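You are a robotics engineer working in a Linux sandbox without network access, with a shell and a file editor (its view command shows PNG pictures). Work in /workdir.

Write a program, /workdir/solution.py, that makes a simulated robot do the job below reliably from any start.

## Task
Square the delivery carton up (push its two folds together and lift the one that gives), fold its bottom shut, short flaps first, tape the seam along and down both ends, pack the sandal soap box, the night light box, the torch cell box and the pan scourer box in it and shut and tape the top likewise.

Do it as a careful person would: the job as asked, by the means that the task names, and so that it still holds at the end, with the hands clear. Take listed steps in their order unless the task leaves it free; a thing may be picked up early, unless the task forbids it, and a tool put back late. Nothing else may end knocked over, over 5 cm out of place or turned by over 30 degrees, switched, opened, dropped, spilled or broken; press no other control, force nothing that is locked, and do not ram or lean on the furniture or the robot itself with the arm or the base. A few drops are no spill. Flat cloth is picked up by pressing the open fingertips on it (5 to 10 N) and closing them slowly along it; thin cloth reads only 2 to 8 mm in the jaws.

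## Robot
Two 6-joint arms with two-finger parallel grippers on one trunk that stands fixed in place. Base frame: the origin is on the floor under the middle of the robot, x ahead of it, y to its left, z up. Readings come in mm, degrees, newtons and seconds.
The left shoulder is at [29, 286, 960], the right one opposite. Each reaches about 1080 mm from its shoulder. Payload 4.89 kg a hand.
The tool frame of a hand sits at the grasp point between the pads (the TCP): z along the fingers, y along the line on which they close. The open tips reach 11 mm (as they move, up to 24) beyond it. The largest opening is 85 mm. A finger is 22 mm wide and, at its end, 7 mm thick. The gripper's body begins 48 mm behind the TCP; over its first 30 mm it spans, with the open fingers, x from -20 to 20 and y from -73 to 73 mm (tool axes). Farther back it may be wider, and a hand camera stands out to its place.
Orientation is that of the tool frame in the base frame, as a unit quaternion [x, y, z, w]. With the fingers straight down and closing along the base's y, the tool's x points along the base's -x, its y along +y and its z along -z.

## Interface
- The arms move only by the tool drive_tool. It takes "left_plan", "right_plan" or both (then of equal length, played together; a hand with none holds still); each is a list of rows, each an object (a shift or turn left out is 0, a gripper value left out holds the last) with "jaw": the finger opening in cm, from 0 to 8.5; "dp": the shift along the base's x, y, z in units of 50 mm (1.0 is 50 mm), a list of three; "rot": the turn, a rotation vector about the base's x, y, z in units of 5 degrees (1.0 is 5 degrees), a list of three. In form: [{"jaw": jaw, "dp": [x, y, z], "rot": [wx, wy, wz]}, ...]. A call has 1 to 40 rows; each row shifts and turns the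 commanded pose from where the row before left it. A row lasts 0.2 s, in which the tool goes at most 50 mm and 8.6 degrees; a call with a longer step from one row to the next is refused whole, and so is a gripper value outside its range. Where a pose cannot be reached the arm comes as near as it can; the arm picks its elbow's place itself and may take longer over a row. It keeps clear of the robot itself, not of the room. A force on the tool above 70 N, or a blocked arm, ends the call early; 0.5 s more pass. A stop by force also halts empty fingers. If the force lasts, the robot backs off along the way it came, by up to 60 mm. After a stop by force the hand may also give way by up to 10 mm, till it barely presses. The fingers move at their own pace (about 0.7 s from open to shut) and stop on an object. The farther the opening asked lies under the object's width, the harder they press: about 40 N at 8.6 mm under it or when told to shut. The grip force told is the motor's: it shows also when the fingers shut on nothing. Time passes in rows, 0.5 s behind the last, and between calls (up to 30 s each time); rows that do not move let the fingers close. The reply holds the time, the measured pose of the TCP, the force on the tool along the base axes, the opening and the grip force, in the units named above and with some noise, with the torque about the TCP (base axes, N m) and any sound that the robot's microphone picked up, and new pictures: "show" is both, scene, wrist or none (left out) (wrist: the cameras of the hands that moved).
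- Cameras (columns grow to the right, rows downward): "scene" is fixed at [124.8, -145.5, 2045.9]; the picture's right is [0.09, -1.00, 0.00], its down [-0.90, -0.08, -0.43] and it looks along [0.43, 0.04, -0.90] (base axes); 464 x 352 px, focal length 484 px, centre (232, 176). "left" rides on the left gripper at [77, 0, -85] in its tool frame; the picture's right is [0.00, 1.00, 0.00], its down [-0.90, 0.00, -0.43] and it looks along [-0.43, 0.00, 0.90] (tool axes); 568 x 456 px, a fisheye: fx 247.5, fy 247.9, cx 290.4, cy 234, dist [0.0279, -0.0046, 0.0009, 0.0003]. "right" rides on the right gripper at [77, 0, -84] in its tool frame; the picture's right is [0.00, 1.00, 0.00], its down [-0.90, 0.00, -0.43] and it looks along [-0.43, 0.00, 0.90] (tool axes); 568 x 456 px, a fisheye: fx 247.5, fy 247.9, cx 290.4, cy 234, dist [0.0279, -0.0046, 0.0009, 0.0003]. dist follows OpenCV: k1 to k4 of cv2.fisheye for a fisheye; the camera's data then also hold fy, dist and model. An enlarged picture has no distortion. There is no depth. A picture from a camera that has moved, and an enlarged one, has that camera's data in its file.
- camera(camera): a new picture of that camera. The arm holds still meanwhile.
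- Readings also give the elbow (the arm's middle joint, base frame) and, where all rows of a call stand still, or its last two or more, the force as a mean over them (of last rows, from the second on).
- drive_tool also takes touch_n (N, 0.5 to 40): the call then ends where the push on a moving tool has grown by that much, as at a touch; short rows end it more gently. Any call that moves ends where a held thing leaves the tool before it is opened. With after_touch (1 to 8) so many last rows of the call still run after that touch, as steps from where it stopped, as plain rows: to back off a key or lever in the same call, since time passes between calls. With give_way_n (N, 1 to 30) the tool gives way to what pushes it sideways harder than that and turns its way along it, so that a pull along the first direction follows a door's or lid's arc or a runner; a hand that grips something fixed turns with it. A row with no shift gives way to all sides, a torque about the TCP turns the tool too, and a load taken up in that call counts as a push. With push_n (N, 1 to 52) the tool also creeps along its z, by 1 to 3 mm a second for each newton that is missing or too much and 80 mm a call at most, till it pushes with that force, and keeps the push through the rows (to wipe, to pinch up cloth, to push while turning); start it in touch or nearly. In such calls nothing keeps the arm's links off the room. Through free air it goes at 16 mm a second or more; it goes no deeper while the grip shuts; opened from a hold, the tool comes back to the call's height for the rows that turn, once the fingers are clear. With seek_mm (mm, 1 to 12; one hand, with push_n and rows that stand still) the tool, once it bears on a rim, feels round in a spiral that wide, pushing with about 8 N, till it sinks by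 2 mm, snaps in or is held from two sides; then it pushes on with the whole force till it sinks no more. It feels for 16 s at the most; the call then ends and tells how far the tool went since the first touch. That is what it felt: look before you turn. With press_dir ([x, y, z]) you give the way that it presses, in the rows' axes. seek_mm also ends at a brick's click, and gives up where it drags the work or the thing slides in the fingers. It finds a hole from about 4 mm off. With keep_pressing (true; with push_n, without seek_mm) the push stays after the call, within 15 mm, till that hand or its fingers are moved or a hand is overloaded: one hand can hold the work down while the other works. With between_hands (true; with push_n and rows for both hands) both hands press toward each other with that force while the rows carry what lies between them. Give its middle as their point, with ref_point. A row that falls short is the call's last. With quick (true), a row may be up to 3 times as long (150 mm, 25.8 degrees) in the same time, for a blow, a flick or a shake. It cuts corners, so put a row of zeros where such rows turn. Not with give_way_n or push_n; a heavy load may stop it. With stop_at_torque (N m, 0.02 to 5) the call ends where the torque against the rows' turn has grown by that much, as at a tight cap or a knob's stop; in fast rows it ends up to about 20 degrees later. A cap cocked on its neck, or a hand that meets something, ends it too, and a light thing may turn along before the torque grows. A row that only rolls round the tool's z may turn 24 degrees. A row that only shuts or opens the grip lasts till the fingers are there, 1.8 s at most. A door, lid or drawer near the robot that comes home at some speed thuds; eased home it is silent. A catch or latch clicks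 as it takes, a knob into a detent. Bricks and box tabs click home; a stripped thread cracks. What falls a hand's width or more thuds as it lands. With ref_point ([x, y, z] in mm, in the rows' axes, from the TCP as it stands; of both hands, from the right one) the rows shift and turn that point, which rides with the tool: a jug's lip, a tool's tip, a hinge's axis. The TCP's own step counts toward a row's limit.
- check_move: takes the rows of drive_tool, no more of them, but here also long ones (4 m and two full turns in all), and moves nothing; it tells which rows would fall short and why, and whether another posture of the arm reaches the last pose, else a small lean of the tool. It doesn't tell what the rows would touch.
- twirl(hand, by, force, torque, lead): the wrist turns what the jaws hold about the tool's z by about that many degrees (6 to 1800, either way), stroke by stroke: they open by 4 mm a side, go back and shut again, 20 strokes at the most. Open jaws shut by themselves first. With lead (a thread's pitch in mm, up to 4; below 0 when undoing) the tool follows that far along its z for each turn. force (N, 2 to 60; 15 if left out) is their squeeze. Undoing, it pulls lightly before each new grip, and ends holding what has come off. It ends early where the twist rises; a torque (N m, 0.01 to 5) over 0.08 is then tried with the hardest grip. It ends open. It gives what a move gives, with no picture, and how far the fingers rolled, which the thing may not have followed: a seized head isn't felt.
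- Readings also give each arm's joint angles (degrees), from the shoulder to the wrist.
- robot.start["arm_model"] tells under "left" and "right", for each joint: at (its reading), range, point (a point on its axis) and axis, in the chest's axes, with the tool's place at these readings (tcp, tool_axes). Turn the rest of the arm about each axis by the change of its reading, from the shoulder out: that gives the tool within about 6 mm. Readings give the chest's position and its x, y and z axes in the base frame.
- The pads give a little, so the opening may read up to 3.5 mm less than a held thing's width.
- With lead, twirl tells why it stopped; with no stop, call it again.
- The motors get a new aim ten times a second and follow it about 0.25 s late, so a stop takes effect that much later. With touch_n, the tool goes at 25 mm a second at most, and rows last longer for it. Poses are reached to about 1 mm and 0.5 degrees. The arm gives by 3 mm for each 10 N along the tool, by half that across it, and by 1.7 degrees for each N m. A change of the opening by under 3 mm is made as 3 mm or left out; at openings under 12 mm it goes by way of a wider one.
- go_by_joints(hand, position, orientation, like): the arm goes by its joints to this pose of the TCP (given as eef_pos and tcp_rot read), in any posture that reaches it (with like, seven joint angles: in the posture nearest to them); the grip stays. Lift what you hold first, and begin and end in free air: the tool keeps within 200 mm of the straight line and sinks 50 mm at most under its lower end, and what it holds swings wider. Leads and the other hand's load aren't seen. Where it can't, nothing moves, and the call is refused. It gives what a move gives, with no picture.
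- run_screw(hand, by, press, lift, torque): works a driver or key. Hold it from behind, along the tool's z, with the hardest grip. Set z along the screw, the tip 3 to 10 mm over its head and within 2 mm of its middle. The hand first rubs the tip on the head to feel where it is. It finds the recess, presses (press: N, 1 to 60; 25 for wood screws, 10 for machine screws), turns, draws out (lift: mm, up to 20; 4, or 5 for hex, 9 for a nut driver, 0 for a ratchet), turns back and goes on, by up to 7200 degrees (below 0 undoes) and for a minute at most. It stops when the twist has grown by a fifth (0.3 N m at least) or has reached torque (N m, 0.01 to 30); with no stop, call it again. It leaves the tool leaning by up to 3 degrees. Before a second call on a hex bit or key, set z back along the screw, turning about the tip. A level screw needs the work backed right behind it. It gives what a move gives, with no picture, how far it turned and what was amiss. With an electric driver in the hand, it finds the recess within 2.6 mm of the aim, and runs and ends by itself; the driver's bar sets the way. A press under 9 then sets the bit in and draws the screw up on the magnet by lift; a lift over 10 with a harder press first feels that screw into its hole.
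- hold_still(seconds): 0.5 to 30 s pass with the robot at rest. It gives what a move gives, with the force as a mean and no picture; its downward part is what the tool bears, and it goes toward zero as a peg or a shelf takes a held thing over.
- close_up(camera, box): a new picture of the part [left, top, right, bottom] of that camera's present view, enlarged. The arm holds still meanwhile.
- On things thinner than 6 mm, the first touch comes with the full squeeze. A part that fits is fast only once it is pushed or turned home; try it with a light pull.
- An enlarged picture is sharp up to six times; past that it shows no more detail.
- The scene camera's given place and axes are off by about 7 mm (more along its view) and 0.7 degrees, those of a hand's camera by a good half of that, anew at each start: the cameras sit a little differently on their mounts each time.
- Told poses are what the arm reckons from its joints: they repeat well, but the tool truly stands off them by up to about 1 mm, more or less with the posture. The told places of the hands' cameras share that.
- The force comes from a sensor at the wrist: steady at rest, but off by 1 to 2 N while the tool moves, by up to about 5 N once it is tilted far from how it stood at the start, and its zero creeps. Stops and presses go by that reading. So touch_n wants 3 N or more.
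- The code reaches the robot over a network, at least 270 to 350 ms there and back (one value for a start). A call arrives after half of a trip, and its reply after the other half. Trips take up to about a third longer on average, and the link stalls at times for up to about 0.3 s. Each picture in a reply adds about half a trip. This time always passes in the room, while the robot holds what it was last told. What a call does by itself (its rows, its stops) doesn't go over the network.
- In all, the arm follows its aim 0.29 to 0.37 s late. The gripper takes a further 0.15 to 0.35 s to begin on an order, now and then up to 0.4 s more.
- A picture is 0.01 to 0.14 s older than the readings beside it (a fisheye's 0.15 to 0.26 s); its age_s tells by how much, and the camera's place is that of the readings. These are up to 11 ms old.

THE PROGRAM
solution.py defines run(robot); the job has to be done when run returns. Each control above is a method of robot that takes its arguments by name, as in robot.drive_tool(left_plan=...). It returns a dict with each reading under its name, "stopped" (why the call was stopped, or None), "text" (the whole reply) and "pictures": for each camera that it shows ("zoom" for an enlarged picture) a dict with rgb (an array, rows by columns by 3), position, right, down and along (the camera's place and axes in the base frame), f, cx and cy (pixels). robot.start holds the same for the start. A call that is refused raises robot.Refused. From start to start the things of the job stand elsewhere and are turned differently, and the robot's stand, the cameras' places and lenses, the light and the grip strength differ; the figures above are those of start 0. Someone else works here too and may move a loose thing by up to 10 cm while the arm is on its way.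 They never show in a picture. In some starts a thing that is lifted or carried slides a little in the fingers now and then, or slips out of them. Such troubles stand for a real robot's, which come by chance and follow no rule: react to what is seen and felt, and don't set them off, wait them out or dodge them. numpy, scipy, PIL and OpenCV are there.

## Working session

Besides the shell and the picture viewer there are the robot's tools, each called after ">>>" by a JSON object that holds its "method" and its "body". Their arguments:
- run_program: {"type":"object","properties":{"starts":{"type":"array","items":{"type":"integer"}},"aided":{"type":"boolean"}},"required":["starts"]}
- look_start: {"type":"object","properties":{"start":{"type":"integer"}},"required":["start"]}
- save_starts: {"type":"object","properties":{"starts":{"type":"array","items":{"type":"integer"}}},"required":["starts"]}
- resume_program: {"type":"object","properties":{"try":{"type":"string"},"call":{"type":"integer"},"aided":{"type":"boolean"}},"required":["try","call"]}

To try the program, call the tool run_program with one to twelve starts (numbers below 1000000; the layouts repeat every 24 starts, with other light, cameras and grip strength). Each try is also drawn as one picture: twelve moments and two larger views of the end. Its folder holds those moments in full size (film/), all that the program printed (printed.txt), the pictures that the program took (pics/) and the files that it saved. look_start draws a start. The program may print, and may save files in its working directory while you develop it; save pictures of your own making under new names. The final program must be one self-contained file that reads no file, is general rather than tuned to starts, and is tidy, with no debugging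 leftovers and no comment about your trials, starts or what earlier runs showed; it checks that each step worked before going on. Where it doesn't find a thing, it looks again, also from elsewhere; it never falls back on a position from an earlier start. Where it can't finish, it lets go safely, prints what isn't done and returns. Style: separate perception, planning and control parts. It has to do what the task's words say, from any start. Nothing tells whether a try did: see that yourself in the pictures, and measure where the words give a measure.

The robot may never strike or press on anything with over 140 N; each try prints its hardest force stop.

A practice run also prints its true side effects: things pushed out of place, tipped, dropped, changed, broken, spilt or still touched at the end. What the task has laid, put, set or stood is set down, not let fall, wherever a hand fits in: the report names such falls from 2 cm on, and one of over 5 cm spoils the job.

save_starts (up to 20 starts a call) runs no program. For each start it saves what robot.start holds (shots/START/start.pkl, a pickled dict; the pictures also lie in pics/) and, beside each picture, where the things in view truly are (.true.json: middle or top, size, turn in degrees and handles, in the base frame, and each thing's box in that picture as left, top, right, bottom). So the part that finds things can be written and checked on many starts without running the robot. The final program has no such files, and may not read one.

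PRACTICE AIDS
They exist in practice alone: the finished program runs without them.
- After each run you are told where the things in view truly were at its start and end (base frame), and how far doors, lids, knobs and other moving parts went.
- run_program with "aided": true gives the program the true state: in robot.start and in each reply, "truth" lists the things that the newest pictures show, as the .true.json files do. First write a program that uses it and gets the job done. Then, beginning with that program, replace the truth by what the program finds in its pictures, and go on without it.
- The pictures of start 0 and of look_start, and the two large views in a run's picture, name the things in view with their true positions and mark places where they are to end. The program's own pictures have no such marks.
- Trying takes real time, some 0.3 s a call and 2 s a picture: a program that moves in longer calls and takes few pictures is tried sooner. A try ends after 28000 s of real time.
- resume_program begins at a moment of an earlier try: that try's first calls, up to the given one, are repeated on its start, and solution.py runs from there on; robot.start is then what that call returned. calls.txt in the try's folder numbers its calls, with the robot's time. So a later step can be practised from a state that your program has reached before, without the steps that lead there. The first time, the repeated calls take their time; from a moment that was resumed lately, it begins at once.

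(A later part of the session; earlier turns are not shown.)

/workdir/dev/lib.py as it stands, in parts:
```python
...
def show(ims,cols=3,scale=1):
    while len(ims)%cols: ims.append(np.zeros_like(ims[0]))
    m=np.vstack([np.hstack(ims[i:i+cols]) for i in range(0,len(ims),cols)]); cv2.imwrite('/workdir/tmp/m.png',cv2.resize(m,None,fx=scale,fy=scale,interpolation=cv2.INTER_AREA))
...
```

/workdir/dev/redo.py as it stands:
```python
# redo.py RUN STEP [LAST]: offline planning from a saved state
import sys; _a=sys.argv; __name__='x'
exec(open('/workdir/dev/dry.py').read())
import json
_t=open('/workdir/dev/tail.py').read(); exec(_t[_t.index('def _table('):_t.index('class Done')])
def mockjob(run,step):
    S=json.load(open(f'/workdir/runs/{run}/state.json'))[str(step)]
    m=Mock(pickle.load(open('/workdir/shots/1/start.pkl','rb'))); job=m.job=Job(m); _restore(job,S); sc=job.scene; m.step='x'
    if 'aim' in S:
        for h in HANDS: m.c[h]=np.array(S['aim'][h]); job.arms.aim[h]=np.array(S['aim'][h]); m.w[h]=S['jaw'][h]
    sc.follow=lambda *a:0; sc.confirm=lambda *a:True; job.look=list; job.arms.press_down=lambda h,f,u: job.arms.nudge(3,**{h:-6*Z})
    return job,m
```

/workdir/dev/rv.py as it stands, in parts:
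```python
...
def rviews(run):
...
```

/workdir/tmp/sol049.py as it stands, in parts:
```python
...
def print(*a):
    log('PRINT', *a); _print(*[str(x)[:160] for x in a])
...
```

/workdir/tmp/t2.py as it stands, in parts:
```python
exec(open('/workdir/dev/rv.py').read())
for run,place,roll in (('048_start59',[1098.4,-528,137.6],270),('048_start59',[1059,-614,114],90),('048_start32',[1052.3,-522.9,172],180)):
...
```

>>> {"method": "run_program", "body": {"starts": [98,99,106,107,108,109,111,112,113,115,116,118]}}

```text
start 98: the program ran to its end; ended at 1058 s after 315 calls; force stops 0; side effects: none; picture: runs/061_start98/film.png
truly, at the start (base frame, mm): delivery carton middle [484.0, 43.0, 742.0], turned -80.0 degrees; sandal soap box middle [307.0, 364.0, 760.0], turned -92.0 degrees; delivery carton inside top [440.0, 35.0, 818.0], turned -80.0 degrees; night light box middle [386.0, 365.0, 762.0], turned -97.0 degrees; torch cell box middle [463.0, 350.0, 758.0], turned -93.0 degrees; pan scourer box middle [541.0, 351.0, 763.0], turned -98.0 degrees; delivery carton back top flap middle [597.0, -90.0, 751.0], turned to 0.0 degrees (shut 90.0, open 0.0); delivery carton back wall middle [509.0, -105.0, 751.0], turned to 178.0 degrees (shut 90.0, open 0.0); delivery carton front top flap middle [571.0, 58.0, 742.0], turned to 0.0 degrees (shut 90.0, open 0.0); delivery carton left top flap middle [562.0, 92.0, 748.0], turned to 0.0 degrees (shut 90.0, open 0.0); delivery carton left wall middle [478.0, 77.0, 748.0], turned to 2.0 degrees (shut 90.0, open 0.0); delivery carton back bottom flap middle [422.0, -120.0, 751.0], turned to 0.0 degrees (shut 90.0, open 0.0); delivery carton front bottom flap middle [396.0, 28.0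, 742.0], turned to 0.0 degrees (shut 90.0, open 0.0); delivery carton left bottom flap middle [394.0, 63.0, 748.0], turned to 0.0 degrees (shut 90.0, open 0.0); carton leaflet middle [826.0, 93.0, 873.0], turned -69.0 degrees; picking tray middle [424.0, 358.0, 747.0], turned -95.0 degrees
truly, at the end (base frame, mm): delivery carton middle [564.0, -17.0, 792.0], turned -30.0 degrees; picking tray middle [424.0, 358.0, 747.0], turned -95.0 degrees
truly, parts that move: delivery carton back top flap turns from 90 (shut) to 0 (open) degrees: 0 at the start, -43.4 to 90.4 on the way, 90.3 at the end; delivery carton back wall turns from 90 (shut) to 0 (open) degrees: 178 at the start, 45 to 178 on the way, 89 at the end; delivery carton front top flap turns from 90 (shut) to 0 (open) degrees: 0 at the start, -39.2 to 90.4 on the way, 90.4 at the end; delivery carton left top flap turns from 90 (shut) to 0 (open) degrees: 0 at the start, 0 to 152.2 on the way, 91.9 at the end; delivery carton left wall turns from 90 (shut) to 0 (open) degrees: 2 at the start, 2 to 135 on the way, 91 at the end; delivery carton back bottom flap turns from 90 (shut) to 0 (open) degrees: 0 at the start, 0 to 90.6 on the way, 90 at the end; delivery carton front bottom flap turns from 90 (shut) to 0 (open) degrees: 0 at the start, 0 to 90.5 on the way, 90 at the end; delivery carton left bottom flap turns from 90 (shut) to 0 (open) degrees: 0 at the start, 0 to 157.2 on the way, 89.7 at the end
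The carton is packed and taped.

start 99: the program ran to its end; ended at 1261 s after 385 calls; force stops 0; side effects: none; picture: runs/061_start99/film.png
truly, at the start (base frame, mm): delivery carton middle [401.0, -95.0, 742.0], turned -107.0 degrees; sandal soap box middle [380.0, 127.0, 760.0], turned -5.0 degrees; delivery carton inside top [358.0, -82.0, 818.0], turned -107.0 degrees; night light box middle [383.0, 205.0, 762.0], turned -10.0 degrees; torch cell box middle [403.0, 281.0, 758.0], turned -6.0 degrees; pan scourer box middle [406.0, 360.0, 763.0], turned -11.0 degrees; carton leaflet middle [737.0, -134.0, 873.0], turned -105.0 degrees; delivery carton left top flap middle [492.0, -86.0, 748.0], turned to 0.0 degrees (shut 90.0, open 0.0); delivery carton front top flap middle [486.0, -121.0, 742.0], turned to 0.0 degrees (shut 90.0, open 0.0); delivery carton left wall middle [411.0, -61.0, 748.0], turned to 2.0 degrees (shut 90.0, open 0.0); delivery carton back top flap middle [442.0, -264.0, 751.0], turned to 0.0 degrees (shut 90.0, open 0.0); picking tray middle [393.0, 243.0, 747.0], turned -8.0 degrees; delivery carton back wall middle [357.0, -238.0, 751.0], turned to 178.0 degrees (shut 90.0, open 0.0); delivery carton left bottom flap middle [330.0, -36.0, 748.0], turned to 0.0 degrees (shut 90.0, open 0.0); delivery carton front bottom flap middle [316.0, -69.0, 742.0], turned to 0.0 degrees (shut 90.0, open 0.0); delivery carton back bottom flap middle [272.0, -212.0, 751.0], turned to 0.0 degrees (shut 90.0, open 0.0)
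truly, at the end (base frame, mm): delivery carton middle [486.0, -171.0, 792.0], turned -40.0 degrees; red tape gun middle [439.0, -484.0, 769.0], turned 5.0 degrees; picking tray middle [393.0, 243.0, 747.0], turned -8.0 degrees; delivery carton right top flap middle [494.0, -279.0, 838.0], turned to 91.0 degrees (shut 90.0, open 0.0)
truly, parts that move: delivery carton left top flap turns from 90 (shut) to 0 (open) degrees: 0 at the start, 0 to 151 on the way, 91.6 at the end; delivery carton front top flap turns from 90 (shut) to 0 (open) degrees: 0 at the start, -39.5 to 90.4 on the way, 90.4 at the end; delivery carton left wall turns from 90 (shut) to 0 (open) degrees: 2 at the start, 2 to 135 on the way, 89.1 at the end; delivery carton back top flap turns from 90 (shut) to 0 (open) degrees: 0 at the start, -42.8 to 90.4 on the way, 90.3 at the end; delivery carton back wall turns from 90 (shut) to 0 (open) degrees: 178 at the start, 45 to 178 on the way, 90.9 at the end; delivery carton left bottom flap turns from 90 (shut) to 0 (open) degrees: 0 at the start, 0 to 156 on the way, 89.7 at the end; delivery carton front bottom flap turns from 90 (shut) to 0 (open) degrees: 0 at the start, 0 to 90.5 on the way, 90 at the end; delivery carton back bottom flap turns from 90 (shut) to 0 (open) degrees: 0 at the start, 0 to 90.5 on the way, 90 at the end
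The carton is packed and taped.

start 106: the program ran to its end; ended at 1189 s after 361 calls; force stops 0; side effects: none; picture: runs/061_start106/film.png
truly, at the start (base frame, mm): delivery carton middle [386.0, -193.0, 742.0], turned -104.0 degrees; sandal soap box middle [502.0, 272.0, 760.0], turned 160.0 degrees; delivery carton inside top [343.0, -182.0, 818.0], turned -104.0 degrees; night light box middle [478.0, 198.0, 762.0], turned 155.0 degrees; torch cell box middle [441.0, 129.0, 758.0], turned 159.0 degrees; pan scourer box middle [417.0, 54.0, 763.0], turned 154.0 degrees; carton leaflet middle [730.0, -215.0, 873.0], turned -85.0 degrees; picking tray middle [460.0, 163.0, 747.0], turned 157.0 degrees; delivery carton back top flap middle [434.0, -360.0, 751.0], turned to 0.0 degrees (shut 90.0, open 0.0); delivery carton front top flap middle [472.0, -215.0, 742.0], turned to 0.0 degrees (shut 90.0, open 0.0); delivery carton left top flap middle [477.0, -180.0, 748.0], turned to 0.0 degrees (shut 90.0, open 0.0); red tape gun middle [432.0, -570.0, 769.0], turned -6.0 degrees; delivery carton back wall middle [348.0, -338.0, 751.0], turned to 178.0 degrees (shut 90.0, open 0.0); delivery carton left wall middle [395.0, -159.0, 748.0], turned to 2.0 degrees (shut 90.0, open 0.0); delivery carton back bottom flap middle [262.0, -316.0, 751.0], turned to 0.0 degrees (shut 90.0, open 0.0); delivery carton front bottom flap middle [300.0, -171.0, 742.0], turned to 0.0 degrees (shut 90.0, open 0.0)
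truly, at the end (base frame, mm): delivery carton middle [516.0, -160.0, 792.0], turned -40.0 degrees; red tape gun middle [432.0, -569.0, 769.0], turned -6.0 degrees
truly, parts that move: delivery carton back top flap turns from 90 (shut) to 0 (open) degrees: 0 at the start, -36.8 to 90.3 on the way, 90.2 at the end; delivery carton front top flap turns from 90 (shut) to 0 (open) degrees: 0 at the start, -45.1 to 90.3 on the way, 90.3 at the end; delivery carton left top flap turns from 90 (shut) to 0 (open) degrees: 0 at the start, 0 to 140.9 on the way, 90 at the end; delivery carton back wall turns from 90 (shut) to 0 (open) degrees: 178 at the start, 45 to 178 on the way, 89.6 at the end; delivery carton left wall turns from 90 (shut) to 0 (open) degrees: 2 at the start, 2 to 135 on the way, 90.4 at the end; delivery carton back bottom flap turns from 90 (shut) to 0 (open) degrees: 0 at the start, 0 to 90.6 on the way, 90 at the end; delivery carton front bottom flap turns from 90 (shut) to 0 (open) degrees: 0 at the start, 0 to 90.5 on the way, 90 at the end; delivery carton left bottom flap turns from 90 (shut) to 0 (open) degrees: 0 at the start, 0 to 153.9 on the way, 89.7 at the end
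The carton is packed and taped.

start 107: the program ran to its end; ended at 1202 s after 357 calls; force stops 0; side effects: none; picture: runs/061_start107/film.png
truly, at the start (base frame, mm): delivery carton middle [777.0, -182.0, 742.0], turned -78.0 degrees; sandal soap box middle [858.0, 200.0, 760.0], turned 122.0 degrees; delivery carton inside top [734.0, -192.0, 818.0], turned -78.0 degrees; night light box middle [794.0, 154.0, 762.0], turned 117.0 degrees; torch cell box middle [722.0, 123.0, 758.0], turned 121.0 degrees; pan scourer box middle [658.0, 78.0, 763.0], turned 116.0 degrees; delivery carton left bottom flap middle [687.0, -166.0, 748.0], turned to 0.0 degrees (shut 90.0, open 0.0); delivery carton front bottom flap middle [690.0, -202.0, 742.0], turned to 0.0 degrees (shut 90.0, open 0.0); delivery carton back bottom flap middle [723.0, -348.0, 751.0], turned to 0.0 degrees (shut 90.0, open 0.0); delivery carton left wall middle [770.0, -148.0, 748.0], turned to 2.0 degrees (shut 90.0, open 0.0); delivery carton back wall middle [809.0, -329.0, 751.0], turned to 178.0 degrees (shut 90.0, open 0.0)
truly, at the end (base frame, mm): delivery carton middle [771.0, -117.0, 792.0], turned -40.0 degrees
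truly, parts that move: delivery carton left bottom flap turns from 90 (shut) to 0 (open) degrees: 0 at the start, 0 to 153.5 on the way, 89.7 at the end; delivery carton front bottom flap turns from 90 (shut) to 0 (open) degrees: 0 at the start, 0 to 90.4 on the way, 90 at the end; delivery carton back bottom flap turns from 90 (shut) to 0 (open) degrees: 0 at the start, 0 to 90.5 on the way, 90 at the end; delivery carton left wall turns from 90 (shut) to 0 (open) degrees: 2 at the start, 2 to 135 on the way, 89.9 at the end; delivery carton back wall turns from 90 (shut) to 0 (open) degrees: 178 at the start, 45 to 178 on the way, 90.1 at the end; delivery carton left top flap turns from 90 (shut) to 0 (open) degrees: 0 at the start, 0 to 139.9 on the way, 90 at the end; delivery carton front top flap turns from 90 (shut) to 0 (open) degrees: 0 at the start, -38.2 to 90.3 on the way, 90.3 at the end; delivery carton back top flap turns from 90 (shut) to 0 (open) degrees: 0 at the start, -43.7 to 90.3 on the way, 90.3 at the end
The carton is packed and taped.

start 108: the program ran to its end; ended at 1247 s after 358 calls; force stops 0; side effects: none; picture: runs/061_start108/film.png
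truly, at the start (base frame, mm): sandal soap box middle [948.0, 150.0, 760.0], turned 94.0 degrees; delivery carton inside top [749.0, -150.0, 818.0], turned -90.0 degrees; night light box middle [870.0, 141.0, 762.0], turned 89.0 degrees; torch cell box middle [792.0, 148.0, 758.0], turned 93.0 degrees; pan scourer box middle [714.0, 139.0, 763.0], turned 88.0 degrees; delivery carton back bottom flap middle [705.0, -300.0, 751.0], turned to 0.0 degrees (shut 90.0, open 0.0); delivery carton right bottom flap middle [709.0, -335.0, 744.0], turned to -0.0 degrees (shut 90.0, open 0.0); delivery carton back wall middle [794.0, -300.0, 751.0], turned to 178.0 degrees (shut 90.0, open 0.0); delivery carton back top flap middle [883.0, -299.0, 751.0], turned to 0.0 degrees (shut 90.0, open 0.0); delivery carton front bottom flap middle [705.0, -150.0, 742.0], turned to 0.0 degrees (shut 90.0, open 0.0); delivery carton left bottom flap middle [709.0, -115.0, 748.0], turned to 0.0 degrees (shut 90.0, open 0.0); delivery carton left wall middle [794.0, -115.0, 748.0], turned to 2.0 degrees (shut 90.0, open 0.0); delivery carton front top flap middle [883.0, -149.0, 742.0], turned to 0.0 degrees (shut 90.0, open 0.0); red tape gun middle [880.0, -577.0, 769.0], turned 19.0 degrees; delivery carton left top flap middle [879.0, -114.0, 748.0], turned to 0.0 degrees (shut 90.0, open 0.0); picking tray middle [831.0, 145.0, 747.0], turned 91.0 degrees
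truly, at the end (base frame, mm): delivery carton middle [785.0, -81.0, 792.0], turned -40.0 degrees
truly, parts that move: delivery carton back bottom flap turns from 90 (shut) to 0 (open) degrees: 0 at the start, 0 to 90.4 on the way, 90 at the end; delivery carton right bottom flap turns from 90 (shut) to 0 (open) degrees: -0 at the start, -0 to 150.1 on the way, 89.7 at the end; delivery carton back wall turns from 90 (shut) to 0 (open) degrees: 178 at the start, 45 to 178 on the way, 89.3 at the end; delivery carton back top flap turns from 90 (shut) to 0 (open) degrees: 0 at the start, -44 to 90.3 on the way, 90.2 at the end; delivery carton front bottom flap turns from 90 (shut) to 0 (open) degrees: 0 at the start, 0 to 90.4 on the way, 90 at the end; delivery carton left bottom flap turns from 90 (shut) to 0 (open) degrees: 0 at the start, 0 to 151.8 on the way, 89.7 at the end; delivery carton left wall turns from 90 (shut) to 0 (open) degrees: 2 at the start, 2 to 135 on the way, 90.7 at the end; delivery carton front top flap turns from 90 (shut) to 0 (open) degrees: 0 at the start, -38 to 90.3 on the way, 90.3 at the end
The carton is packed and taped.

start 109: the program ran to its end; ended at 1274 s after 392 calls; force stops 0; side effects: none; picture: runs/061_start109/film.png
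truly, at the start (base frame, mm): sandal soap box middle [502.0, 198.0, 760.0], turned 172.0 degrees; delivery carton inside top [368.0, -333.0, 818.0], turned 3.0 degrees; night light box middle [495.0, 120.0, 762.0], turned 167.0 degrees; torch cell box middle [472.0, 45.0, 758.0], turned 171.0 degrees; pan scourer box middle [465.0, -33.0, 763.0], turned 166.0 degrees; picking tray middle [483.0, 83.0, 747.0], turned 169.0 degrees; red tape gun middle [432.0, -586.0, 769.0], turned 17.0 degrees; delivery carton back bottom flap middle [520.0, -370.0, 751.0], turned to 0.0 degrees (shut 90.0, open 0.0); delivery carton front bottom flap middle [371.0, -377.0, 742.0], turned to 0.0 degrees (shut 90.0, open 0.0); delivery carton left bottom flap middle [335.0, -375.0, 748.0], turned to 0.0 degrees (shut 90.0, open 0.0); delivery carton back wall middle [516.0, -281.0, 751.0], turned to 178.0 degrees (shut 90.0, open 0.0); delivery carton back top flap middle [512.0, -192.0, 751.0], turned to 0.0 degrees (shut 90.0, open 0.0); delivery carton left wall middle [331.0, -290.0, 748.0], turned to 2.0 degrees (shut 90.0, open 0.0); carton leaflet middle [745.0, -292.0, 873.0], turned -91.0 degrees; delivery carton front top flap middle [362.0, -199.0, 742.0], turned to 0.0 degrees (shut 90.0, open 0.0); delivery carton left top flap middle [327.0, -205.0, 748.0], turned to 0.0 degrees (shut 90.0, open 0.0)
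truly, at the end (base frame, mm): delivery carton middle [539.0, -227.0, 792.0], turned -50.0 degrees; red tape gun middle [440.0, -585.0, 769.0], turned 19.0 degrees; delivery carton right top flap middle [528.0, -333.0, 839.0], turned to 90.0 degrees (shut 90.0, open 0.0); delivery carton back top flap middle [451.0, -302.0, 843.0], turned to 90.2 degrees (shut 90.0, open 0.0)
truly, parts that move: delivery carton back bottom flap turns from 90 (shut) to 0 (open) degrees: 0 at the start, 0 to 90.7 on the way, 90 at the end; delivery carton front bottom flap turns from 90 (shut) to 0 (open) degrees: 0 at the start, 0 to 90.5 on the way, 90 at the end; delivery carton left bottom flap turns from 90 (shut) to 0 (open) degrees: 0 at the start, 0 to 157.2 on the way, 89.7 at the end; delivery carton back wall turns from 90 (shut) to 0 (open) degrees: 178 at the start, 45 to 178 on the way, 90.1 at the end; delivery carton back top flap turns from 90 (shut) to 0 (open) degrees: 0 at the start, -44 to 90.3 on the way, 90.2 at the end; delivery carton left wall turns from 90 (shut) to 0 (open) degrees: 2 at the start, 2 to 135 on the way, 89.9 at the end; delivery carton front top flap turns from 90 (shut) to 0 (open) degrees: 0 at the start, -37.7 to 90.3 on the way, 90.3 at the end; delivery carton left top flap turns from 90 (shut) to 0 (open) degrees: 0 at the start, 0 to 140.4 on the way, 90 at the end
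The carton is packed and taped.

start 111: the program ran to its end; ended at 1102 s after 328 calls; force stops 0; side effects: none; picture: runs/061_start111/film.png
truly, at the start (base frame, mm): delivery carton middle [431.0, -146.0, 742.0], turned -93.0 degrees; sandal soap box middle [414.0, 113.0, 760.0], turned -70.0 degrees; delivery carton inside top [387.0, -144.0, 818.0], turned -93.0 degrees; night light box middle [486.0, 143.0, 762.0], turned -75.0 degrees; torch cell box middle [563.0, 158.0, 758.0], turned -71.0 degrees; pan scourer box middle [636.0, 188.0, 763.0], turned -76.0 degrees; carton leaflet middle [767.0, -260.0, 873.0], turned -100.0 degrees; delivery carton back top flap middle [513.0, -300.0, 751.0], turned to 0.0 degrees (shut 90.0, open 0.0); picking tray middle [525.0, 151.0, 747.0], turned -73.0 degrees; delivery carton back wall middle [424.0, -295.0, 751.0], turned to 178.0 degrees (shut 90.0, open 0.0); delivery carton front top flap middle [520.0, -150.0, 742.0], turned to 0.0 degrees (shut 90.0, open 0.0); red tape gun middle [438.0, -504.0, 769.0], turned 10.0 degrees; delivery carton left top flap middle [518.0, -115.0, 748.0], turned to 0.0 degrees (shut 90.0, open 0.0); delivery carton back bottom flap middle [336.0, -291.0, 751.0], turned to 0.0 degrees (shut 90.0, open 0.0); delivery carton left wall middle [433.0, -111.0, 748.0], turned to 2.0 degrees (shut 90.0, open 0.0); delivery carton front bottom flap middle [343.0, -141.0, 742.0], turned to 0.0 degrees (shut 90.0, open 0.0)
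truly, at the end (base frame, mm): delivery carton middle [515.0, -153.0, 792.0], turned -40.0 degrees; red tape gun middle [437.0, -503.0, 769.0], turned 11.0 degrees
truly, parts that move: delivery carton back top flap turns from 90 (shut) to 0 (open) degrees: 0 at the start, -43.4 to 90.3 on the way, 90.2 at the end; delivery carton back wall turns from 90 (shut) to 0 (open) degrees: 178 at the start, 45 to 178 on the way, 89.5 at the end; delivery carton front top flap turns from 90 (shut) to 0 (open) degrees: 0 at the start, -38.4 to 90.3 on the way, 90.3 at the end; delivery carton left top flap turns from 90 (shut) to 0 (open) degrees: 0 at the start, 0 to 141 on the way, 90 at the end; delivery carton back bottom flap turns from 90 (shut) to 0 (open) degrees: 0 at the start, 0 to 90.6 on the way, 90 at the end; delivery carton left wall turns from 90 (shut) to 0 (open) degrees: 2 at the start, 2 to 135 on the way, 90.5 at the end; delivery carton front bottom flap turns from 90 (shut) to 0 (open) degrees: 0 at the start, 0 to 90.5 on the way, 90 at the end; delivery carton left bottom flap turns from 90 (shut) to 0 (open) degrees: 0 at the start, 0 to 151.9 on the way, 89.7 at the end
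The carton is packed and taped.

start 112: the program ran to its end; ended at 1283 s after 382 calls; force stops 0; side effects: none; picture: runs/061_start112/film.png
truly, at the start (base frame, mm): delivery carton middle [818.0, -163.0, 742.0], turned -59.0 degrees; sandal soap box middle [732.0, -6.0, 760.0], turned 42.0 degrees; delivery carton inside top [780.0, -185.0, 818.0], turned -59.0 degrees; night light box middle [677.0, 50.0, 762.0], turned 37.0 degrees; torch cell box middle [634.0, 115.0, 758.0], turned 41.0 degrees; pan scourer box middle [578.0, 171.0, 763.0], turned 36.0 degrees; picking tray middle [655.0, 83.0, 747.0], turned 39.0 degrees; delivery carton front bottom flap middle [742.0, -208.0, 742.0], turned to 0.0 degrees (shut 90.0, open 0.0); delivery carton left bottom flap middle [727.0, -176.0, 748.0], turned to 0.0 degrees (shut 90.0, open 0.0); delivery carton back bottom flap middle [818.0, -337.0, 751.0], turned to 0.0 degrees (shut 90.0, open 0.0); delivery carton right bottom flap middle [840.0, -365.0, 744.0], turned to -0.0 degrees (shut 90.0, open 0.0); delivery carton left wall middle [800.0, -132.0, 748.0], turned to 2.0 degrees (shut 90.0, open 0.0)
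truly, at the end (base frame, mm): delivery carton middle [784.0, -195.0, 792.0], turned -40.0 degrees
truly, parts that move: delivery carton front bottom flap turns from 90 (shut) to 0 (open) degrees: 0 at the start, 0 to 90.3 on the way, 90 at the end; delivery carton left bottom flap turns from 90 (shut) to 0 (open) degrees: 0 at the start, 0 to 160.1 on the way, 89.7 at the end; delivery carton back bottom flap turns from 90 (shut) to 0 (open) degrees: 0 at the start, 0 to 90.4 on the way, 90 at the end; delivery carton right bottom flap turns from 90 (shut) to 0 (open) degrees: -0 at the start, -0 to 144.6 on the way, 89.7 at the end; delivery carton left wall turns from 90 (shut) to 0 (open) degrees: 2 at the start, 2 to 135 on the way, 89.6 at the end; delivery carton back wall turns from 90 (shut) to 0 (open) degrees: 178 at the start, 45 to 178 on the way, 90.4 at the end; delivery carton back top flap turns from 90 (shut) to 0 (open) degrees: 0 at the start, -43.5 to 90.3 on the way, 90.3 at the end; delivery carton front top flap turns from 90 (shut) to 0 (open) degrees: 0 at the start, -37.5 to 90.4 on the way, 90.4 at the end
The carton is packed and taped.

start 113: the program ran to its end; ended at 1183 s after 357 calls; force stops 0; side effects: none; picture: runs/061_start113/film.png
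truly, at the start (base frame, mm): delivery carton middle [410.0, -218.0, 742.0], turned -97.0 degrees; sandal soap box middle [411.0, 32.0, 760.0], turned -51.0 degrees; delivery carton inside top [366.0, -212.0, 818.0], turned -97.0 degrees; night light box middle [470.0, 84.0, 762.0], turned -56.0 degrees; torch cell box middle [538.0, 123.0, 758.0], turned -52.0 degrees; pan scourer box middle [597.0, 175.0, 763.0], turned -57.0 degrees; delivery carton back top flap middle [479.0, -378.0, 751.0], turned to 0.0 degrees (shut 90.0, open 0.0); picking tray middle [504.0, 104.0, 747.0], turned -54.0 degrees; carton leaflet middle [786.0, -281.0, 873.0], turned -91.0 degrees; red tape gun middle [464.0, -641.0, 769.0], turned -16.0 degrees; delivery carton back wall middle [391.0, -367.0, 751.0], turned to 178.0 degrees (shut 90.0, open 0.0); delivery carton front top flap middle [499.0, -230.0, 742.0], turned to 0.0 degrees (shut 90.0, open 0.0); delivery carton left top flap middle [499.0, -194.0, 748.0], turned to 0.0 degrees (shut 90.0, open 0.0); delivery carton left wall middle [415.0, -183.0, 748.0], turned to 2.0 degrees (shut 90.0, open 0.0); delivery carton back bottom flap middle [303.0, -355.0, 751.0], turned to 0.0 degrees (shut 90.0, open 0.0); delivery carton left bottom flap middle [331.0, -172.0, 748.0], turned to 0.0 degrees (shut 90.0, open 0.0)
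truly, at the end (base frame, mm): delivery carton middle [556.0, -236.0, 792.0], turned -51.0 degrees; delivery carton right top flap middle [543.0, -342.0, 839.0], turned to 90.1 degrees (shut 90.0, open 0.0); delivery carton back top flap middle [466.0, -309.0, 843.0], turned to 90.3 degrees (shut 90.0, open 0.0); red tape gun middle [464.0, -640.0, 769.0], turned -15.0 degrees; delivery carton back wall middle [437.0, -333.0, 792.0], turned to 90.3 degrees (shut 90.0, open 0.0)
truly, parts that move: delivery carton back top flap turns from 90 (shut) to 0 (open) degrees: 0 at the start, -38.8 to 90.3 on the way, 90.3 at the end; delivery carton back wall turns from 90 (shut) to 0 (open) degrees: 178 at the start, 45 to 178 on the way, 90.3 at the end; delivery carton front top flap turns from 90 (shut) to 0 (open) degrees: 0 at the start, -43.3 to 90.4 on the way, 90.3 at the end; delivery carton left top flap turns from 90 (shut) to 0 (open) degrees: 0 at the start, 0 to 140.6 on the way, 90 at the end; delivery carton left wall turns from 90 (shut) to 0 (open) degrees: 2 at the start, 2 to 135 on the way, 89.7 at the end; delivery carton back bottom flap turns from 90 (shut) to 0 (open) degrees: 0 at the start, 0 to 90.7 on the way, 90 at the end; delivery carton left bottom flap turns from 90 (shut) to 0 (open) degrees: 0 at the start, 0 to 145.4 on the way, 89.7 at the end; delivery carton front bottom flap turns from 90 (shut) to 0 (open) degrees: 0 at the start, 0 to 90.5 on the way, 90 at the end
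The carton is packed and taped.

start 115: the program ran to its end; ended at 1248 s after 356 calls; force stops 0; side effects: none; picture: runs/061_start115/film.png
truly, at the start (base frame, mm): delivery carton middle [785.0, -168.0, 742.0], turned -64.0 degrees; sandal soap box middle [590.0, -35.0, 760.0], turned 15.0 degrees; delivery carton inside top [745.0, -188.0, 818.0], turned -64.0 degrees; night light box middle [566.0, 39.0, 762.0], turned 10.0 degrees; torch cell box middle [558.0, 117.0, 758.0], turned 14.0 degrees; pan scourer box middle [534.0, 192.0, 763.0], turned 9.0 degrees; picking tray middle [562.0, 78.0, 747.0], turned 12.0 degrees; delivery carton back bottom flap middle [771.0, -342.0, 751.0], turned to 0.0 degrees (shut 90.0, open 0.0); delivery carton front bottom flap middle [705.0, -207.0, 742.0], turned to 0.0 degrees (shut 90.0, open 0.0); delivery carton left bottom flap middle [693.0, -174.0, 748.0], turned to 0.0 degrees (shut 90.0, open 0.0); delivery carton back wall middle [851.0, -303.0, 751.0], turned to 178.0 degrees (shut 90.0, open 0.0); delivery carton left wall middle [770.0, -137.0, 748.0], turned to 2.0 degrees (shut 90.0, open 0.0); delivery carton left top flap middle [846.0, -99.0, 748.0], turned to 0.0 degrees (shut 90.0, open 0.0); delivery carton back top flap middle [931.0, -264.0, 751.0], turned to 0.0 degrees (shut 90.0, open 0.0)
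truly, at the end (base frame, mm): delivery carton middle [765.0, -168.0, 792.0], turned -30.0 degrees
truly, parts that move: delivery carton back bottom flap turns from 90 (shut) to 0 (open) degrees: 0 at the start, 0 to 90.5 on the way, 90 at the end; delivery carton front bottom flap turns from 90 (shut) to 0 (open) degrees: 0 at the start, 0 to 90.3 on the way, 90 at the end; delivery carton left bottom flap turns from 90 (shut) to 0 (open) degrees: 0 at the start, 0 to 160.5 on the way, 89.7 at the end; delivery carton back wall turns from 90 (shut) to 0 (open) degrees: 178 at the start, 45 to 178 on the way, 90.3 at the end; delivery carton left wall turns from 90 (shut) to 0 (open) degrees: 2 at the start, 2 to 135 on the way, 89.7 at the end; delivery carton left top flap turns from 90 (shut) to 0 (open) degrees: 0 at the start, 0 to 140.6 on the way, 90 at the end; delivery carton back top flap turns from 90 (shut) to 0 (open) degrees: 0 at the start, -41.2 to 90.3 on the way, 90.3 at the end; delivery carton front top flap turns from 90 (shut) to 0 (open) degrees: 0 at the start, -40.5 to 90.3 on the way, 90.3 at the end
The carton is packed and taped.

start 116: the program ran to its end; ended at 1399 s after 424 calls; force stops 0; side effects: none; picture: runs/061_start116/film.png
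truly, at the start (base frame, mm): delivery carton middle [462.0, -214.0, 742.0], turned -102.0 degrees; sandal soap box middle [607.0, 41.0, 760.0], turned 43.0 degrees; delivery carton inside top [418.0, -205.0, 818.0], turned -102.0 degrees; night light box middle [551.0, 96.0, 762.0], turned 38.0 degrees; torch cell box middle [507.0, 161.0, 758.0], turned 42.0 degrees; pan scourer box middle [451.0, 216.0, 763.0], turned 37.0 degrees; delivery carton back top flap middle [519.0, -378.0, 751.0], turned to 0.0 degrees (shut 90.0, open 0.0); delivery carton back wall middle [432.0, -361.0, 751.0], turned to 178.0 degrees (shut 90.0, open 0.0); delivery carton back bottom flap middle [345.0, -343.0, 751.0], turned to 0.0 degrees (shut 90.0, open 0.0); delivery carton front top flap middle [549.0, -232.0, 742.0], turned to 0.0 degrees (shut 90.0, open 0.0); picking tray middle [529.0, 128.0, 747.0], turned 40.0 degrees; delivery carton left top flap middle [552.0, -196.0, 748.0], turned to 0.0 degrees (shut 90.0, open 0.0); delivery carton left wall middle [469.0, -179.0, 748.0], turned to 2.0 degrees (shut 90.0, open 0.0); carton leaflet middle [767.0, -309.0, 873.0], turned -98.0 degrees; delivery carton front bottom flap middle [375.0, -196.0, 742.0], turned to 0.0 degrees (shut 90.0, open 0.0); delivery carton left bottom flap middle [386.0, -162.0, 748.0], turned to 0.0 degrees (shut 90.0, open 0.0)
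truly, at the end (base frame, mm): delivery carton middle [512.0, -107.0, 792.0], turned -50.0 degrees; torch cell box middle [504.0, -222.0, 761.0], turned 39.0 degrees; pan scourer box middle [451.0, -157.0, 800.0], turned 40.0 degrees; red tape gun middle [469.0, -655.0, 769.0], turned -4.0 degrees
truly, parts that move: delivery carton back top flap turns from 90 (shut) to 0 (open) degrees: 0 at the start, -37.4 to 90.3 on the way, 52.8 at the end; delivery carton back wall turns from 90 (shut) to 0 (open) degrees: 178 at the start, 45 to 178 on the way, 90.7 at the end; delivery carton back bottom flap turns from 90 (shut) to 0 (open) degrees: 0 at the start, 0 to 90.5 on the way, 90.1 at the end; delivery carton front top flap turns from 90 (shut) to 0 (open) degrees: 0 at the start, -44.3 to 90.3 on the way, 52.7 at the end; delivery carton left top flap turns from 90 (shut) to 0 (open) degrees: 0 at the start, 0 to 139.9 on the way, 87.6 at the end; delivery carton left wall turns from 90 (shut) to 0 (open) degrees: 2 at the start, 2 to 135 on the way, 89.3 at the end; delivery carton front bottom flap turns from 90 (shut) to 0 (open) degrees: 0 at the start, 0 to 90.4 on the way, 90.1 at the end; delivery carton left bottom flap turns from 90 (shut) to 0 (open) degrees: 0 at the start, 0 to 152.3 on the way, 89.8 at the end
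Could not tape the top: what the right hand held has slipped out
Could not tape the top: the fingers met something by the tape gun
Could not tape the top: the fingers met something by the tape gun
Could not tape the top: the fingers met something by the tape gun
Could not tape the top: the fingers met something by the tape gun
Not done: tape the top; put the tape gun back; clear the hands

start 118: the program ran to its end; ended at 1290 s after 385 calls; force stops 0; side effects: none; picture: runs/061_start118/film.png
truly, at the start (base frame, mm): delivery carton middle [802.0, -177.0, 742.0], turned -75.0 degrees; sandal soap box middle [861.0, 182.0, 760.0], turned 103.0 degrees; delivery carton inside top [759.0, -188.0, 818.0], turned -75.0 degrees; night light box middle [786.0, 161.0, 762.0], turned 98.0 degrees; torch cell box middle [707.0, 156.0, 758.0], turned 102.0 degrees; pan scourer box middle [632.0, 135.0, 763.0], turned 97.0 degrees; delivery carton front bottom flap middle [716.0, -200.0, 742.0], turned to 0.0 degrees (shut 90.0, open 0.0); delivery carton back bottom flap middle [754.0, -345.0, 751.0], turned to 0.0 degrees (shut 90.0, open 0.0); delivery carton left bottom flap middle [711.0, -165.0, 748.0], turned to 0.0 degrees (shut 90.0, open 0.0); picking tray middle [746.0, 159.0, 747.0], turned 100.0 degrees; delivery carton back wall middle [840.0, -322.0, 751.0], turned to 178.0 degrees (shut 90.0, open 0.0); delivery carton left wall middle [793.0, -143.0, 748.0], turned to 2.0 degrees (shut 90.0, open 0.0); delivery carton left top flap middle [875.0, -121.0, 748.0], turned to 0.0 degrees (shut 90.0, open 0.0); delivery carton front top flap middle [888.0, -154.0, 742.0], turned to 0.0 degrees (shut 90.0, open 0.0); delivery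 carton back top flap middle [926.0, -299.0, 751.0], turned to 0.0 degrees (shut 90.0, open 0.0)
truly, at the end (base frame, mm): delivery carton middle [792.0, -100.0, 792.0], turned -41.0 degrees
truly, parts that move: delivery carton front bottom flap turns from 90 (shut) to 0 (open) degrees: 0 at the start, 0 to 90.4 on the way, 90 at the end; delivery carton back bottom flap turns from 90 (shut) to 0 (open) degrees: 0 at the start, 0 to 90.6 on the way, 90 at the end; delivery carton left bottom flap turns from 90 (shut) to 0 (open) degrees: 0 at the start, 0 to 148.2 on the way, 89.7 at the end; delivery carton back wall turns from 90 (shut) to 0 (open) degrees: 178 at the start, 45 to 178 on the way, 90.2 at the end; delivery carton left wall turns from 90 (shut) to 0 (open) degrees: 2 at the start, 2 to 135 on the way, 89.8 at the end; delivery carton left top flap turns from 90 (shut) to 0 (open) degrees: 0 at the start, 0 to 141 on the way, 90 at the end; delivery carton front top flap turns from 90 (shut) to 0 (open) degrees: 0 at the start, -38.5 to 90.3 on the way, 90.3 at the end; delivery carton back top flap turns from 90 (shut) to 0 (open) degrees: 0 at the start, -43.5 to 90.3 on the way, 90.2 at the end
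The carton is packed and taped.
```

```bash
cd /workdir
awk '/^== 14 /{p=1} p' runs/061_start116/log.txt | cut -c1-220 | grep -v "roller at" | grep -v "locate tray" | head -90
```

```text
== 14 tape the top (call 291, t 989)
  292 t996 travel:1786 r23 L[ 430.2  330.2 1180.5] F[0.8 0.4 0.3] w85/0 R[ 357.6  -95.6 1061.9] F[ 1.3  0.3 -0.3] w85/0 
  293 t998 read_force_at_last_lean:2326 r0 L[ 430.3  330.2 1180.6] F[1.  0.3 0.3] w85/0 R[ 357.7  -95.6 1062. ] F[1.1 0.3 0. ] w85/0 
  294 t1007 travel:1786 r40 L[ 430.2  330.2 1180.6] F[ 0.3  0.6 -0.1] w85/0 R[ 420.2 -635.6  913.3] F[-0.2  0.6 -0.2] w50/0 
  295 t1010 travel:1786 r8 L[ 430.2  330.2 1180.6] F[ 0.3  0.7 -0.1] w85/0 R[ 392.2 -682.   857.8] F[0.  0.1 0. ] w50/0 
  296 cam right
    locate tape gun [ 379.7 -687.6   12.1] share 0.63 moved 6.9 spread [0.8 0.5 0.3] 
    confirm 6.939476375923445 [ 379.7 -687.6   12.1] []
  297 t1015 grip_gun:2140 r9 R[ 422.9 -679.2  772.5] F[0.  0.5 0. ] w50/0 
  298 t1018 grip_gun:2142 r3 R[ 422.8 -679.2  772.5] F[0.3 0.4 0.2] w22/33 
  299 t1021 pick_gun:2152 r10 R[ 422.8 -678.7  881.6] F[-0.2  0.3 -4.1] w22/33 
  300 cam right
    in hand gun (array([ 1.4, -0.1, -1.9]), array([ 0.1, -2.1, -0.1]))
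  301 t1028 travel:1786 r40 L[ 430.2  330.2 1180.6] F[0.5 0.3 0.1] w85/0 R[ 486.  -622.   965.2] F[-0.3 -0.1 -0.6] w0/20 stopped in row 27 (right hand): the held thing left the tool; the comm
PRINT Could not tape the top: what the right hand held has slipped out
  302 t1030 note_fall:1771 r0 L[ 430.2  330.2 1180.6] F[ 0.3  0.1 -0.2] w85/0 R[ 485.9 -622.1  965.2] F[-0.2  0.  -0.6] w0/20 
  303 t1033 back_off:1900 r4 R[ 485.8 -622.2  985.5] F[ 0.2  0.1 -0.1] w0/20 
  304 t1036 back_off:1900 r5 R[ 485.9 -622.2 1025. ] F[-0.1  0.5 -0.5] w0/20 
  305 t1040 back_off:1900 r6 R[ 485.9 -622.2 1085. ] F[-0.6 -0.1 -0.7] w0/20 
  306 t1042 travel:1786 r9 L[ 559.8  120.  1149.9] F[-0.4  0.9  0.2] w85/0 R[ 559.9 -440.4 1150. ] F[-0.7  0.2 -0.6] w85/0 
  307 cam left
  308 cam right
  309 t1048 travel:1786 r14 L[ 579.8   -0.3 1090.2] F[0.3 0.7 0. ] w85/0 R[ 580.6 -340.  1090.4] F[-0.9  0.2 -0.5] w85/0 
  310 cam left
  311 cam right
  312 t1055 travel:1786 r26 L[ 580.1   -0.1 1090.5] F[ 0.1  0.5 -0.1] w85/0 R[ 580.1 -358.5 1090.1] F[-0.2  0.5 -0.3] w85/0 
  313 cam left
  314 cam right
  315 t1060 travel:1786 r14 L[ 429.6  330.1 1179.7] F[-0.1  0.   0.2] w85/0 R[ 582.3 -752.3  937.6] F[-1.   0.5  0.1] w85/0 
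  316 cam right
  317 t1068 travel:1786 r26 L[ 666.8 -305.2 1063.2] F[0.  0.7 1.1] w85/0 R[ 483.8 -671.5 1064. ] F[ 0.1  0.  -0.1] w85/0 
  318 cam left
  319 cam right
    rediscover tape gun True [ 697.6 -543.3  155.8] 270  
== 14 tape the top (call 319, t 1068)
    place for carton [ 452.1 -155.1  -50. ]
  320 t1083 travel:1786 r14 L[ 383.  -119.7  911. ] F[0.2 0.9 1.2] w70/0 R[ 617.2 -396.5  914.2] F[-0.7  0.1 -0.1] w70/0 
  321 cam left
  322 cam right
    locate carton [ 500.3 -262.1  -50.7   90.    90.    53.1   51. ] share 0.70 moved 1.4 spread [0.4 0.4 0.2 4.  4.  0.7 0.9] 
    confirm 1.3769023298847733 [ 499.7 -261.6  -50.6] [90.  90.  53.4 52.1]
    locate tape gun [ 699.  -543.4  156.1] share 0.20 moved 1.9 spread [1.2 1.2 0.8] 
  323 t1091 carry:2058 r7 L[ 403.1 -143.5  815.5] F[0.3 0.9 1.7] w70/0 R[ 599.5 -374.4  819.1] F[-0.7  0.1 -0.2] w70/0 
  324 t1093 carry:2061 r6 L[ 414.8 -158.4  800.6] F[-0.1  1.5  1.2] w70/0 R[ 587.7 -359.9  804.6] F[-0.5  0.3  0.3] w70/0 
  325 t1096 carry:2062 r7 L[ 417.2 -161.3  800.2] F[-10.   14.7   2.9] w71/3 R[ 584.9 -358.4  804.5] F[  9.2 -14.3  -2.6] w70/1 
  326 t1098 carry:2067 r8 L[ 393.1 -108.1  823. ] F[-8.6 13.  -1.8] w71/1 R[ 561.3 -304.8  828.6] F[  8.9 -12.5  -3.9] w70/1 
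  327 t1100 carry:2067 r6 L[368.7 -55.5 823.4] F[-10.   14.6  -1.9] w71/2 R[ 537.9 -251.4  829.3] F[ 10.2 -13.9  -3.8] w70/0 
  328 t1102 carry:2071 r4 L[369.4 -55.7 800.3] F[-9.4 14.2  5.2] w71/4 R[ 538.8 -251.2  804.7] F[  9.5 -14.8   0.1] w70/1 
  329 t1104 carry:2072 r7 L[362.8 -48.1 804.3] F[0.4 0.9 1.4] w70/0 R[ 544.3 -258.   808.5] F[-1.   0.5 -0.6] w70/0 stopped in row 4 (left hand): the held thing left the tool; the comman
  330 t1106 carry:2072 r4 L[354.  -37.9 814.5] F[0.6 0.5 1.2] w70/0 R[ 552.8 -266.8  818.4] F[-0.4  1.  -0.5] w70/0 
  331 t1108 carry:2073 r4 L[334.  -14.8 909.5] F[-0.1  0.4  0.9] w70/0 R[ 571.5 -289.5  913.2] F[-0.5  0.6 -0.5] w70/0 
  332 t1111 travel:1786 r11 L[ 397.5 -100.7 1058. ] F[-0.1  1.2  0.7] w85/0 R[ 408.  -308.6 1013.6] F[-0.4  0.   0.2] w85/0 
  333 cam left
  334 cam right
    locate carton [ 452.8 -155.9  -50.5   90.    90.    53.6   55.4] share 0.80 moved 1.9 spread [0.3 0.4 0.2 4.  4.  1.2 1.2] 
    locate tape gun [ 695.4 -544.3  155. ] share 0.37 moved 3.7 spread [1.8 1.  0.9] 
  335 t1117 travel:1786 r14 L[ 429.9  329.9 1180.2] F[0.3 0.  0.1] w85/0 R[ 451.6 -639.4  968.6] F[-0.4  0.6  0. ] w85/0 
  336 cam right
    locate tape gun [ 697.5 -542.6  155.7] share 0.76 moved 0.9 spread [0.8 0.8 0.5] 
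  337 t1121 travel:1786 r10 L[ 430.1  330.  1180.2] F[0.3 0.2 0.5] w85/0 R[ 635.  -412.8  915. ] F[-0.7  0.1  0. ] w50/0 
  338 cam right
    locate tape gun [ 698.2 -544.9  156.2] share 0.28 moved 3.1 spread [2.9 1.1 0.6] 
    confirm None [ 697.5 -542.6  155.7] []
  339 t1125 travel:1786 r10 L[ 430.1  330.2 1180.1] F[0.3 0.8 0.6] w85/0 R[ 453.1 -638.2  968.4] F[-0.3  0.3 -0.3] w85/0 
  340 cam right
    locate tape gun [ 697.3 -543.1  155.7] share 0.75 moved 0.6 spread [0.9 0.8 0.5] 
  341 t1129 travel:1786 r10 L[ 430.2  330.2 1180.2] F[0.5 1.3 0.4] w85/0 R[ 634.6 -412.6  915.2] F[-0.8 -0.1  0.1] w50/0 
  342 cam right
  343 t1135 rake_gun:2229 r11 R[ 634.4 -413.4  826. ] F[-0.8  0.   0.1] w50/0 
  344 t1144 rake_gun:2230 r39 R[ 523.7 -561.   826.7] F[0.4 1.6 1.5] w50/0 
  345 t1147 rake_gun:2231 r9 R[ 541.2 -537.   926.2] F[-0.6  0.6 -0.3] w50/0 
  346 t1153 travel:1786 r26 L[ 559.1  119.5 1150. ] F[0.2 0.9 0.4] w85/0 R[ 558.7 -438.9 1150.8] F[-0.3  0.4 -0.2] w85/0 
  347 cam left
  348 cam right
  349 t1158 travel:1786 r14 L[ 580.9    0.7 1089.9] F[-0.1  0.4  0.1] w85/0 R[ 580.4 -340.6 1089.9] F[-0.7  0.6 -0.4] w85/0 
  350 cam left
  351 cam right
  352 t1166 travel:1786 r26 L[ 581.     0.4 1090.2] F[-0.2  0.9  0.5] w85/0 R[ 580.  -359.8 1090. ] F[-0.4  0.7  0. ] w85/0 
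  353 cam left
  354 cam right
  355 t1171 travel:1786 r14 L[ 429.8  330.2 1180.2] F[0.4 0.6 0.1] w85/0 R[ 458.1 -828.2  937.5] F[-0.6  0.3 -0.2] w85/0 
  356 cam right
  357 t1178 travel:1786 r26 L[ 506.  -441.9 1063.2] F[0.3 1.3 1.8] w85/0 R[ 385.  -724.2 1064. ] F[ 0.   0.4 -0.2] w85/0 
  358 cam left
  359 cam right
    rediscover tape gun True [ 613.3 -653.9  161.8] 270  
  360 t1196 travel:1786 r26 L[ 430.4  329.7 1180.6] F[0.7 0.6 0.3] w85/0 R[ 610.4 -652.8  857. ] F[-0.8  0.4 -0.1] w50/0 
  361 cam right
    locate tape gun [ 613.9 -654.1  165.9] share 0.37 moved 6.9 spread [0.9 0.6 0.4] 
    confirm None [ 613.3 -653.9  161.8] []
```

```bash
cd /workdir && awk '/^  361 cam/{p=1} p' runs/061_start116/log.txt | cut -c1-200 | grep -v "roller at" | grep -v "locate tray" | head -52; cat > tmp/a.py <<'E'
exec(open('/workdir/dev/rv.py').read())
V=rviews('061_start116'); cs=[c for c in V.calls if c>=356][:9]; print(cs)
ims=[]
for c in cs:
    im=V[c].data['rgb'][...,::-1].copy(); cv2.putText(im,str(c),(5,20),0,.6,(0,255,255)); ims.append(im)
show(ims,3)
E
python3 tmp/a.py
```

```text
  361 cam right
    locate tape gun [ 613.9 -654.1  165.9] share 0.37 moved 6.9 spread [0.9 0.6 0.4] 
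    confirm None [ 613.3 -653.9  161.8] []
  362 t1199 travel:1786 r8 L[ 429.8  330.  1179.4] F[-0.2  1.   0.7] w85/0 R[ 463.  -770.7 1012.5] F[-0.4  0.4  0.1] w85/0 
  363 cam right
    locate tape gun [ 612.2 -654.2  161.5] share 0.79 moved 1.6 spread [0.9 0.8 0.5] 
  364 t1204 travel:1786 r14 L[ 429.8  330.2 1180.5] F[-0.2  0.7  0.7] w85/0 R[ 609.7 -652.8  856.5] F[-1.7  0.6 -0.2] w50/0 
  365 cam right
  366 t1208 grip_gun:2140 r9 R[ 586.5 -646.   815.2] F[-1.2  0.7  0.2] w50/0 stopped in row 7 (right hand): the force on the tool changed by as muc
PRINT Could not tape the top: the fingers met something by the tape gun
  367 t1210 note_fall:1771 r0 L[ 429.9  329.9 1180.5] F[-0.2  0.8  0.6] w85/0 R[ 585.7 -646.   815.5] F[-0.7  0.6  0.6] w50/0 
  368 t1212 back_off:1900 r4 R[ 585.5 -645.6  835.3] F[-1.4  1.2 -0.4] w50/0 
  369 t1215 back_off:1900 r5 R[ 585.5 -645.6  875.4] F[-1.2  0.3 -0.2] w50/0 
  370 t1219 back_off:1900 r6 R[ 585.7 -645.9  935.6] F[-1.3  0.8 -0.4] w50/0 
== 14 tape the top (call 370, t 1219)
  371 t1221 travel:1786 r4 L[ 430.   329.9 1180.5] F[0.  0.7 0.7] w85/0 R[ 608.8 -653.1  857.2] F[-1.3  0.8  0. ] w50/0 
  372 cam right
    locate tape gun [ 612.1 -654.7  163.8] share 0.48 moved 4.1 spread [0.8 0.5 0.4] 
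    confirm 4.08457771376083 [ 612.5 -654.6  161.8] []
  373 t1226 grip_gun:2140 r9 R[ 586.6 -646.7  813. ] F[-1.   1.1 -0.1] w50/0 stopped in row 7 (right hand): the force on the tool changed by as muc
PRINT Could not tape the top: the fingers met something by the tape gun
  374 t1228 note_fall:1771 r0 L[ 429.9  329.9 1180.5] F[-0.4  0.4  0.7] w85/0 R[ 586.2 -646.1  813.6] F[-0.4  0.7  0. ] w50/0 
  375 t1230 back_off:1900 r4 R[ 585.9 -646.2  833. ] F[-1.   0.5 -0.5] w50/0 
  376 t1233 back_off:1900 r5 R[ 586.2 -646.   873.4] F[-1.2  0.8 -0.3] w50/0 
  377 t1237 back_off:1900 r6 R[ 586.2 -646.1  932.7] F[-1.1  1.1 -0.2] w50/0 
== 14 tape the top (call 377, t 1237)
  378 t1239 travel:1786 r4 L[ 429.9  329.9 1180.5] F[-0.3  0.5  0.1] w85/0 R[ 609.8 -653.5  856.8] F[-1.2  1.  -0.1] w50/0 
  379 cam right
    locate tape gun [ 611.5 -653.2  164. ] share 0.48 moved 5.2 spread [0.9 0.5 0.4] 
    confirm 5.16130049586223 [ 611.9 -653.9  163.2] []
  380 t1243 grip_gun:2140 r9 R[ 585.6 -646.1  813.4] F[-0.8  0.8 -0.3] w50/0 stopped in row 7 (right hand): the force on the tool changed by as muc
PRINT Could not tape the top: the fingers met something by the tape gun
  381 t1245 note_fall:1771 r0 L[ 429.9  330.  1180.5] F[-0.3  0.5  0.3] w85/0 R[ 585.5 -646.2  813.7] F[-1.1  1.   0.3] w50/0 
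  382 t1247 back_off:1900 r4 R[ 584.6 -645.8  834. ] F[-1.   0.9 -0.7] w50/0 
  383 t1250 back_off:1900 r5 R[ 584.6 -645.7  873.8] F[-1.3  0.7 -0.1] w50/0 
  384 t1254 back_off:1900 r6 R[ 585.2 -645.7  933.8] F[-1.2  0.9 -0.5] w50/0 
== 14 tape the top (call 384, t 1254)
  385 t1256 travel:1786 r4 L[ 430.   329.9 1180.5] F[-0.1 -0.2  0.5] w85/0 R[ 608.4 -653.4  856.8] F[-1.5  1.  -0.1] w50/0 
  386 cam right
    locate tape gun [ 612.3 -649.2  165.1] share 0.48 moved 7.6 spread [0.8 0.5 0.4] 
    confirm 7.640511716794121 [ 612.4 -649.7  165.4] []
  387 t1260 grip_gun:2140 r9 R[ 586.4 -643.3  814.4] F[-1.5  0.6 -0.9] w50/0 stopped in row 7 (right hand): the force on the tool changed by as muc
PRINT Could not tape the top: the fingers met something by the tape gun
  388 t1262 note_fall:1771 r0 L[ 430.   329.9 1180.5] F[-0.8  0.6  0.1] w85/0 R[ 585.3 -642.1  814.8] F[-0.7  0.9 -0.6] w50/0 
  389 t1264 back_off:1900 r4 R[ 585.6 -642.2  834.7] F[-0.6  0.8 -0.3] w50/0 
  390 t1268 back_off:1900 r5 R[ 585.4 -642.4  874.8] F[-1.3  0.9 -0.6] w50/0 
  391 t1271 back_off:1900 r6 R[ 585.1 -642.8  934.7] F[-1.3  0.8 -0.4] w50/0 
  392 t1274 travel:1786 r6 L[ 429.9  329.9 1180.5] F[-0.8  0.6 -0.2] w85/0 R[ 609.4 -649.4  857.2] F[-0.6  0.4 -0.2] w50/0 
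  393 cam right
    locate tape gun [ 610.8 -645.   167.4] share 0.47 moved 8.0 spread [0.9 0.5 0.4] 
    confirm 7.971222927992299 [ 612.2 -649.1  165.7] []
  394 t1279 grip_gun:2140 r9 R[ 584.8 -642.4  772.9] F[-0.9  0.9 -0.1] w50/0 
[356, 358, 359, 361, 363, 365, 372, 379, 386]
```

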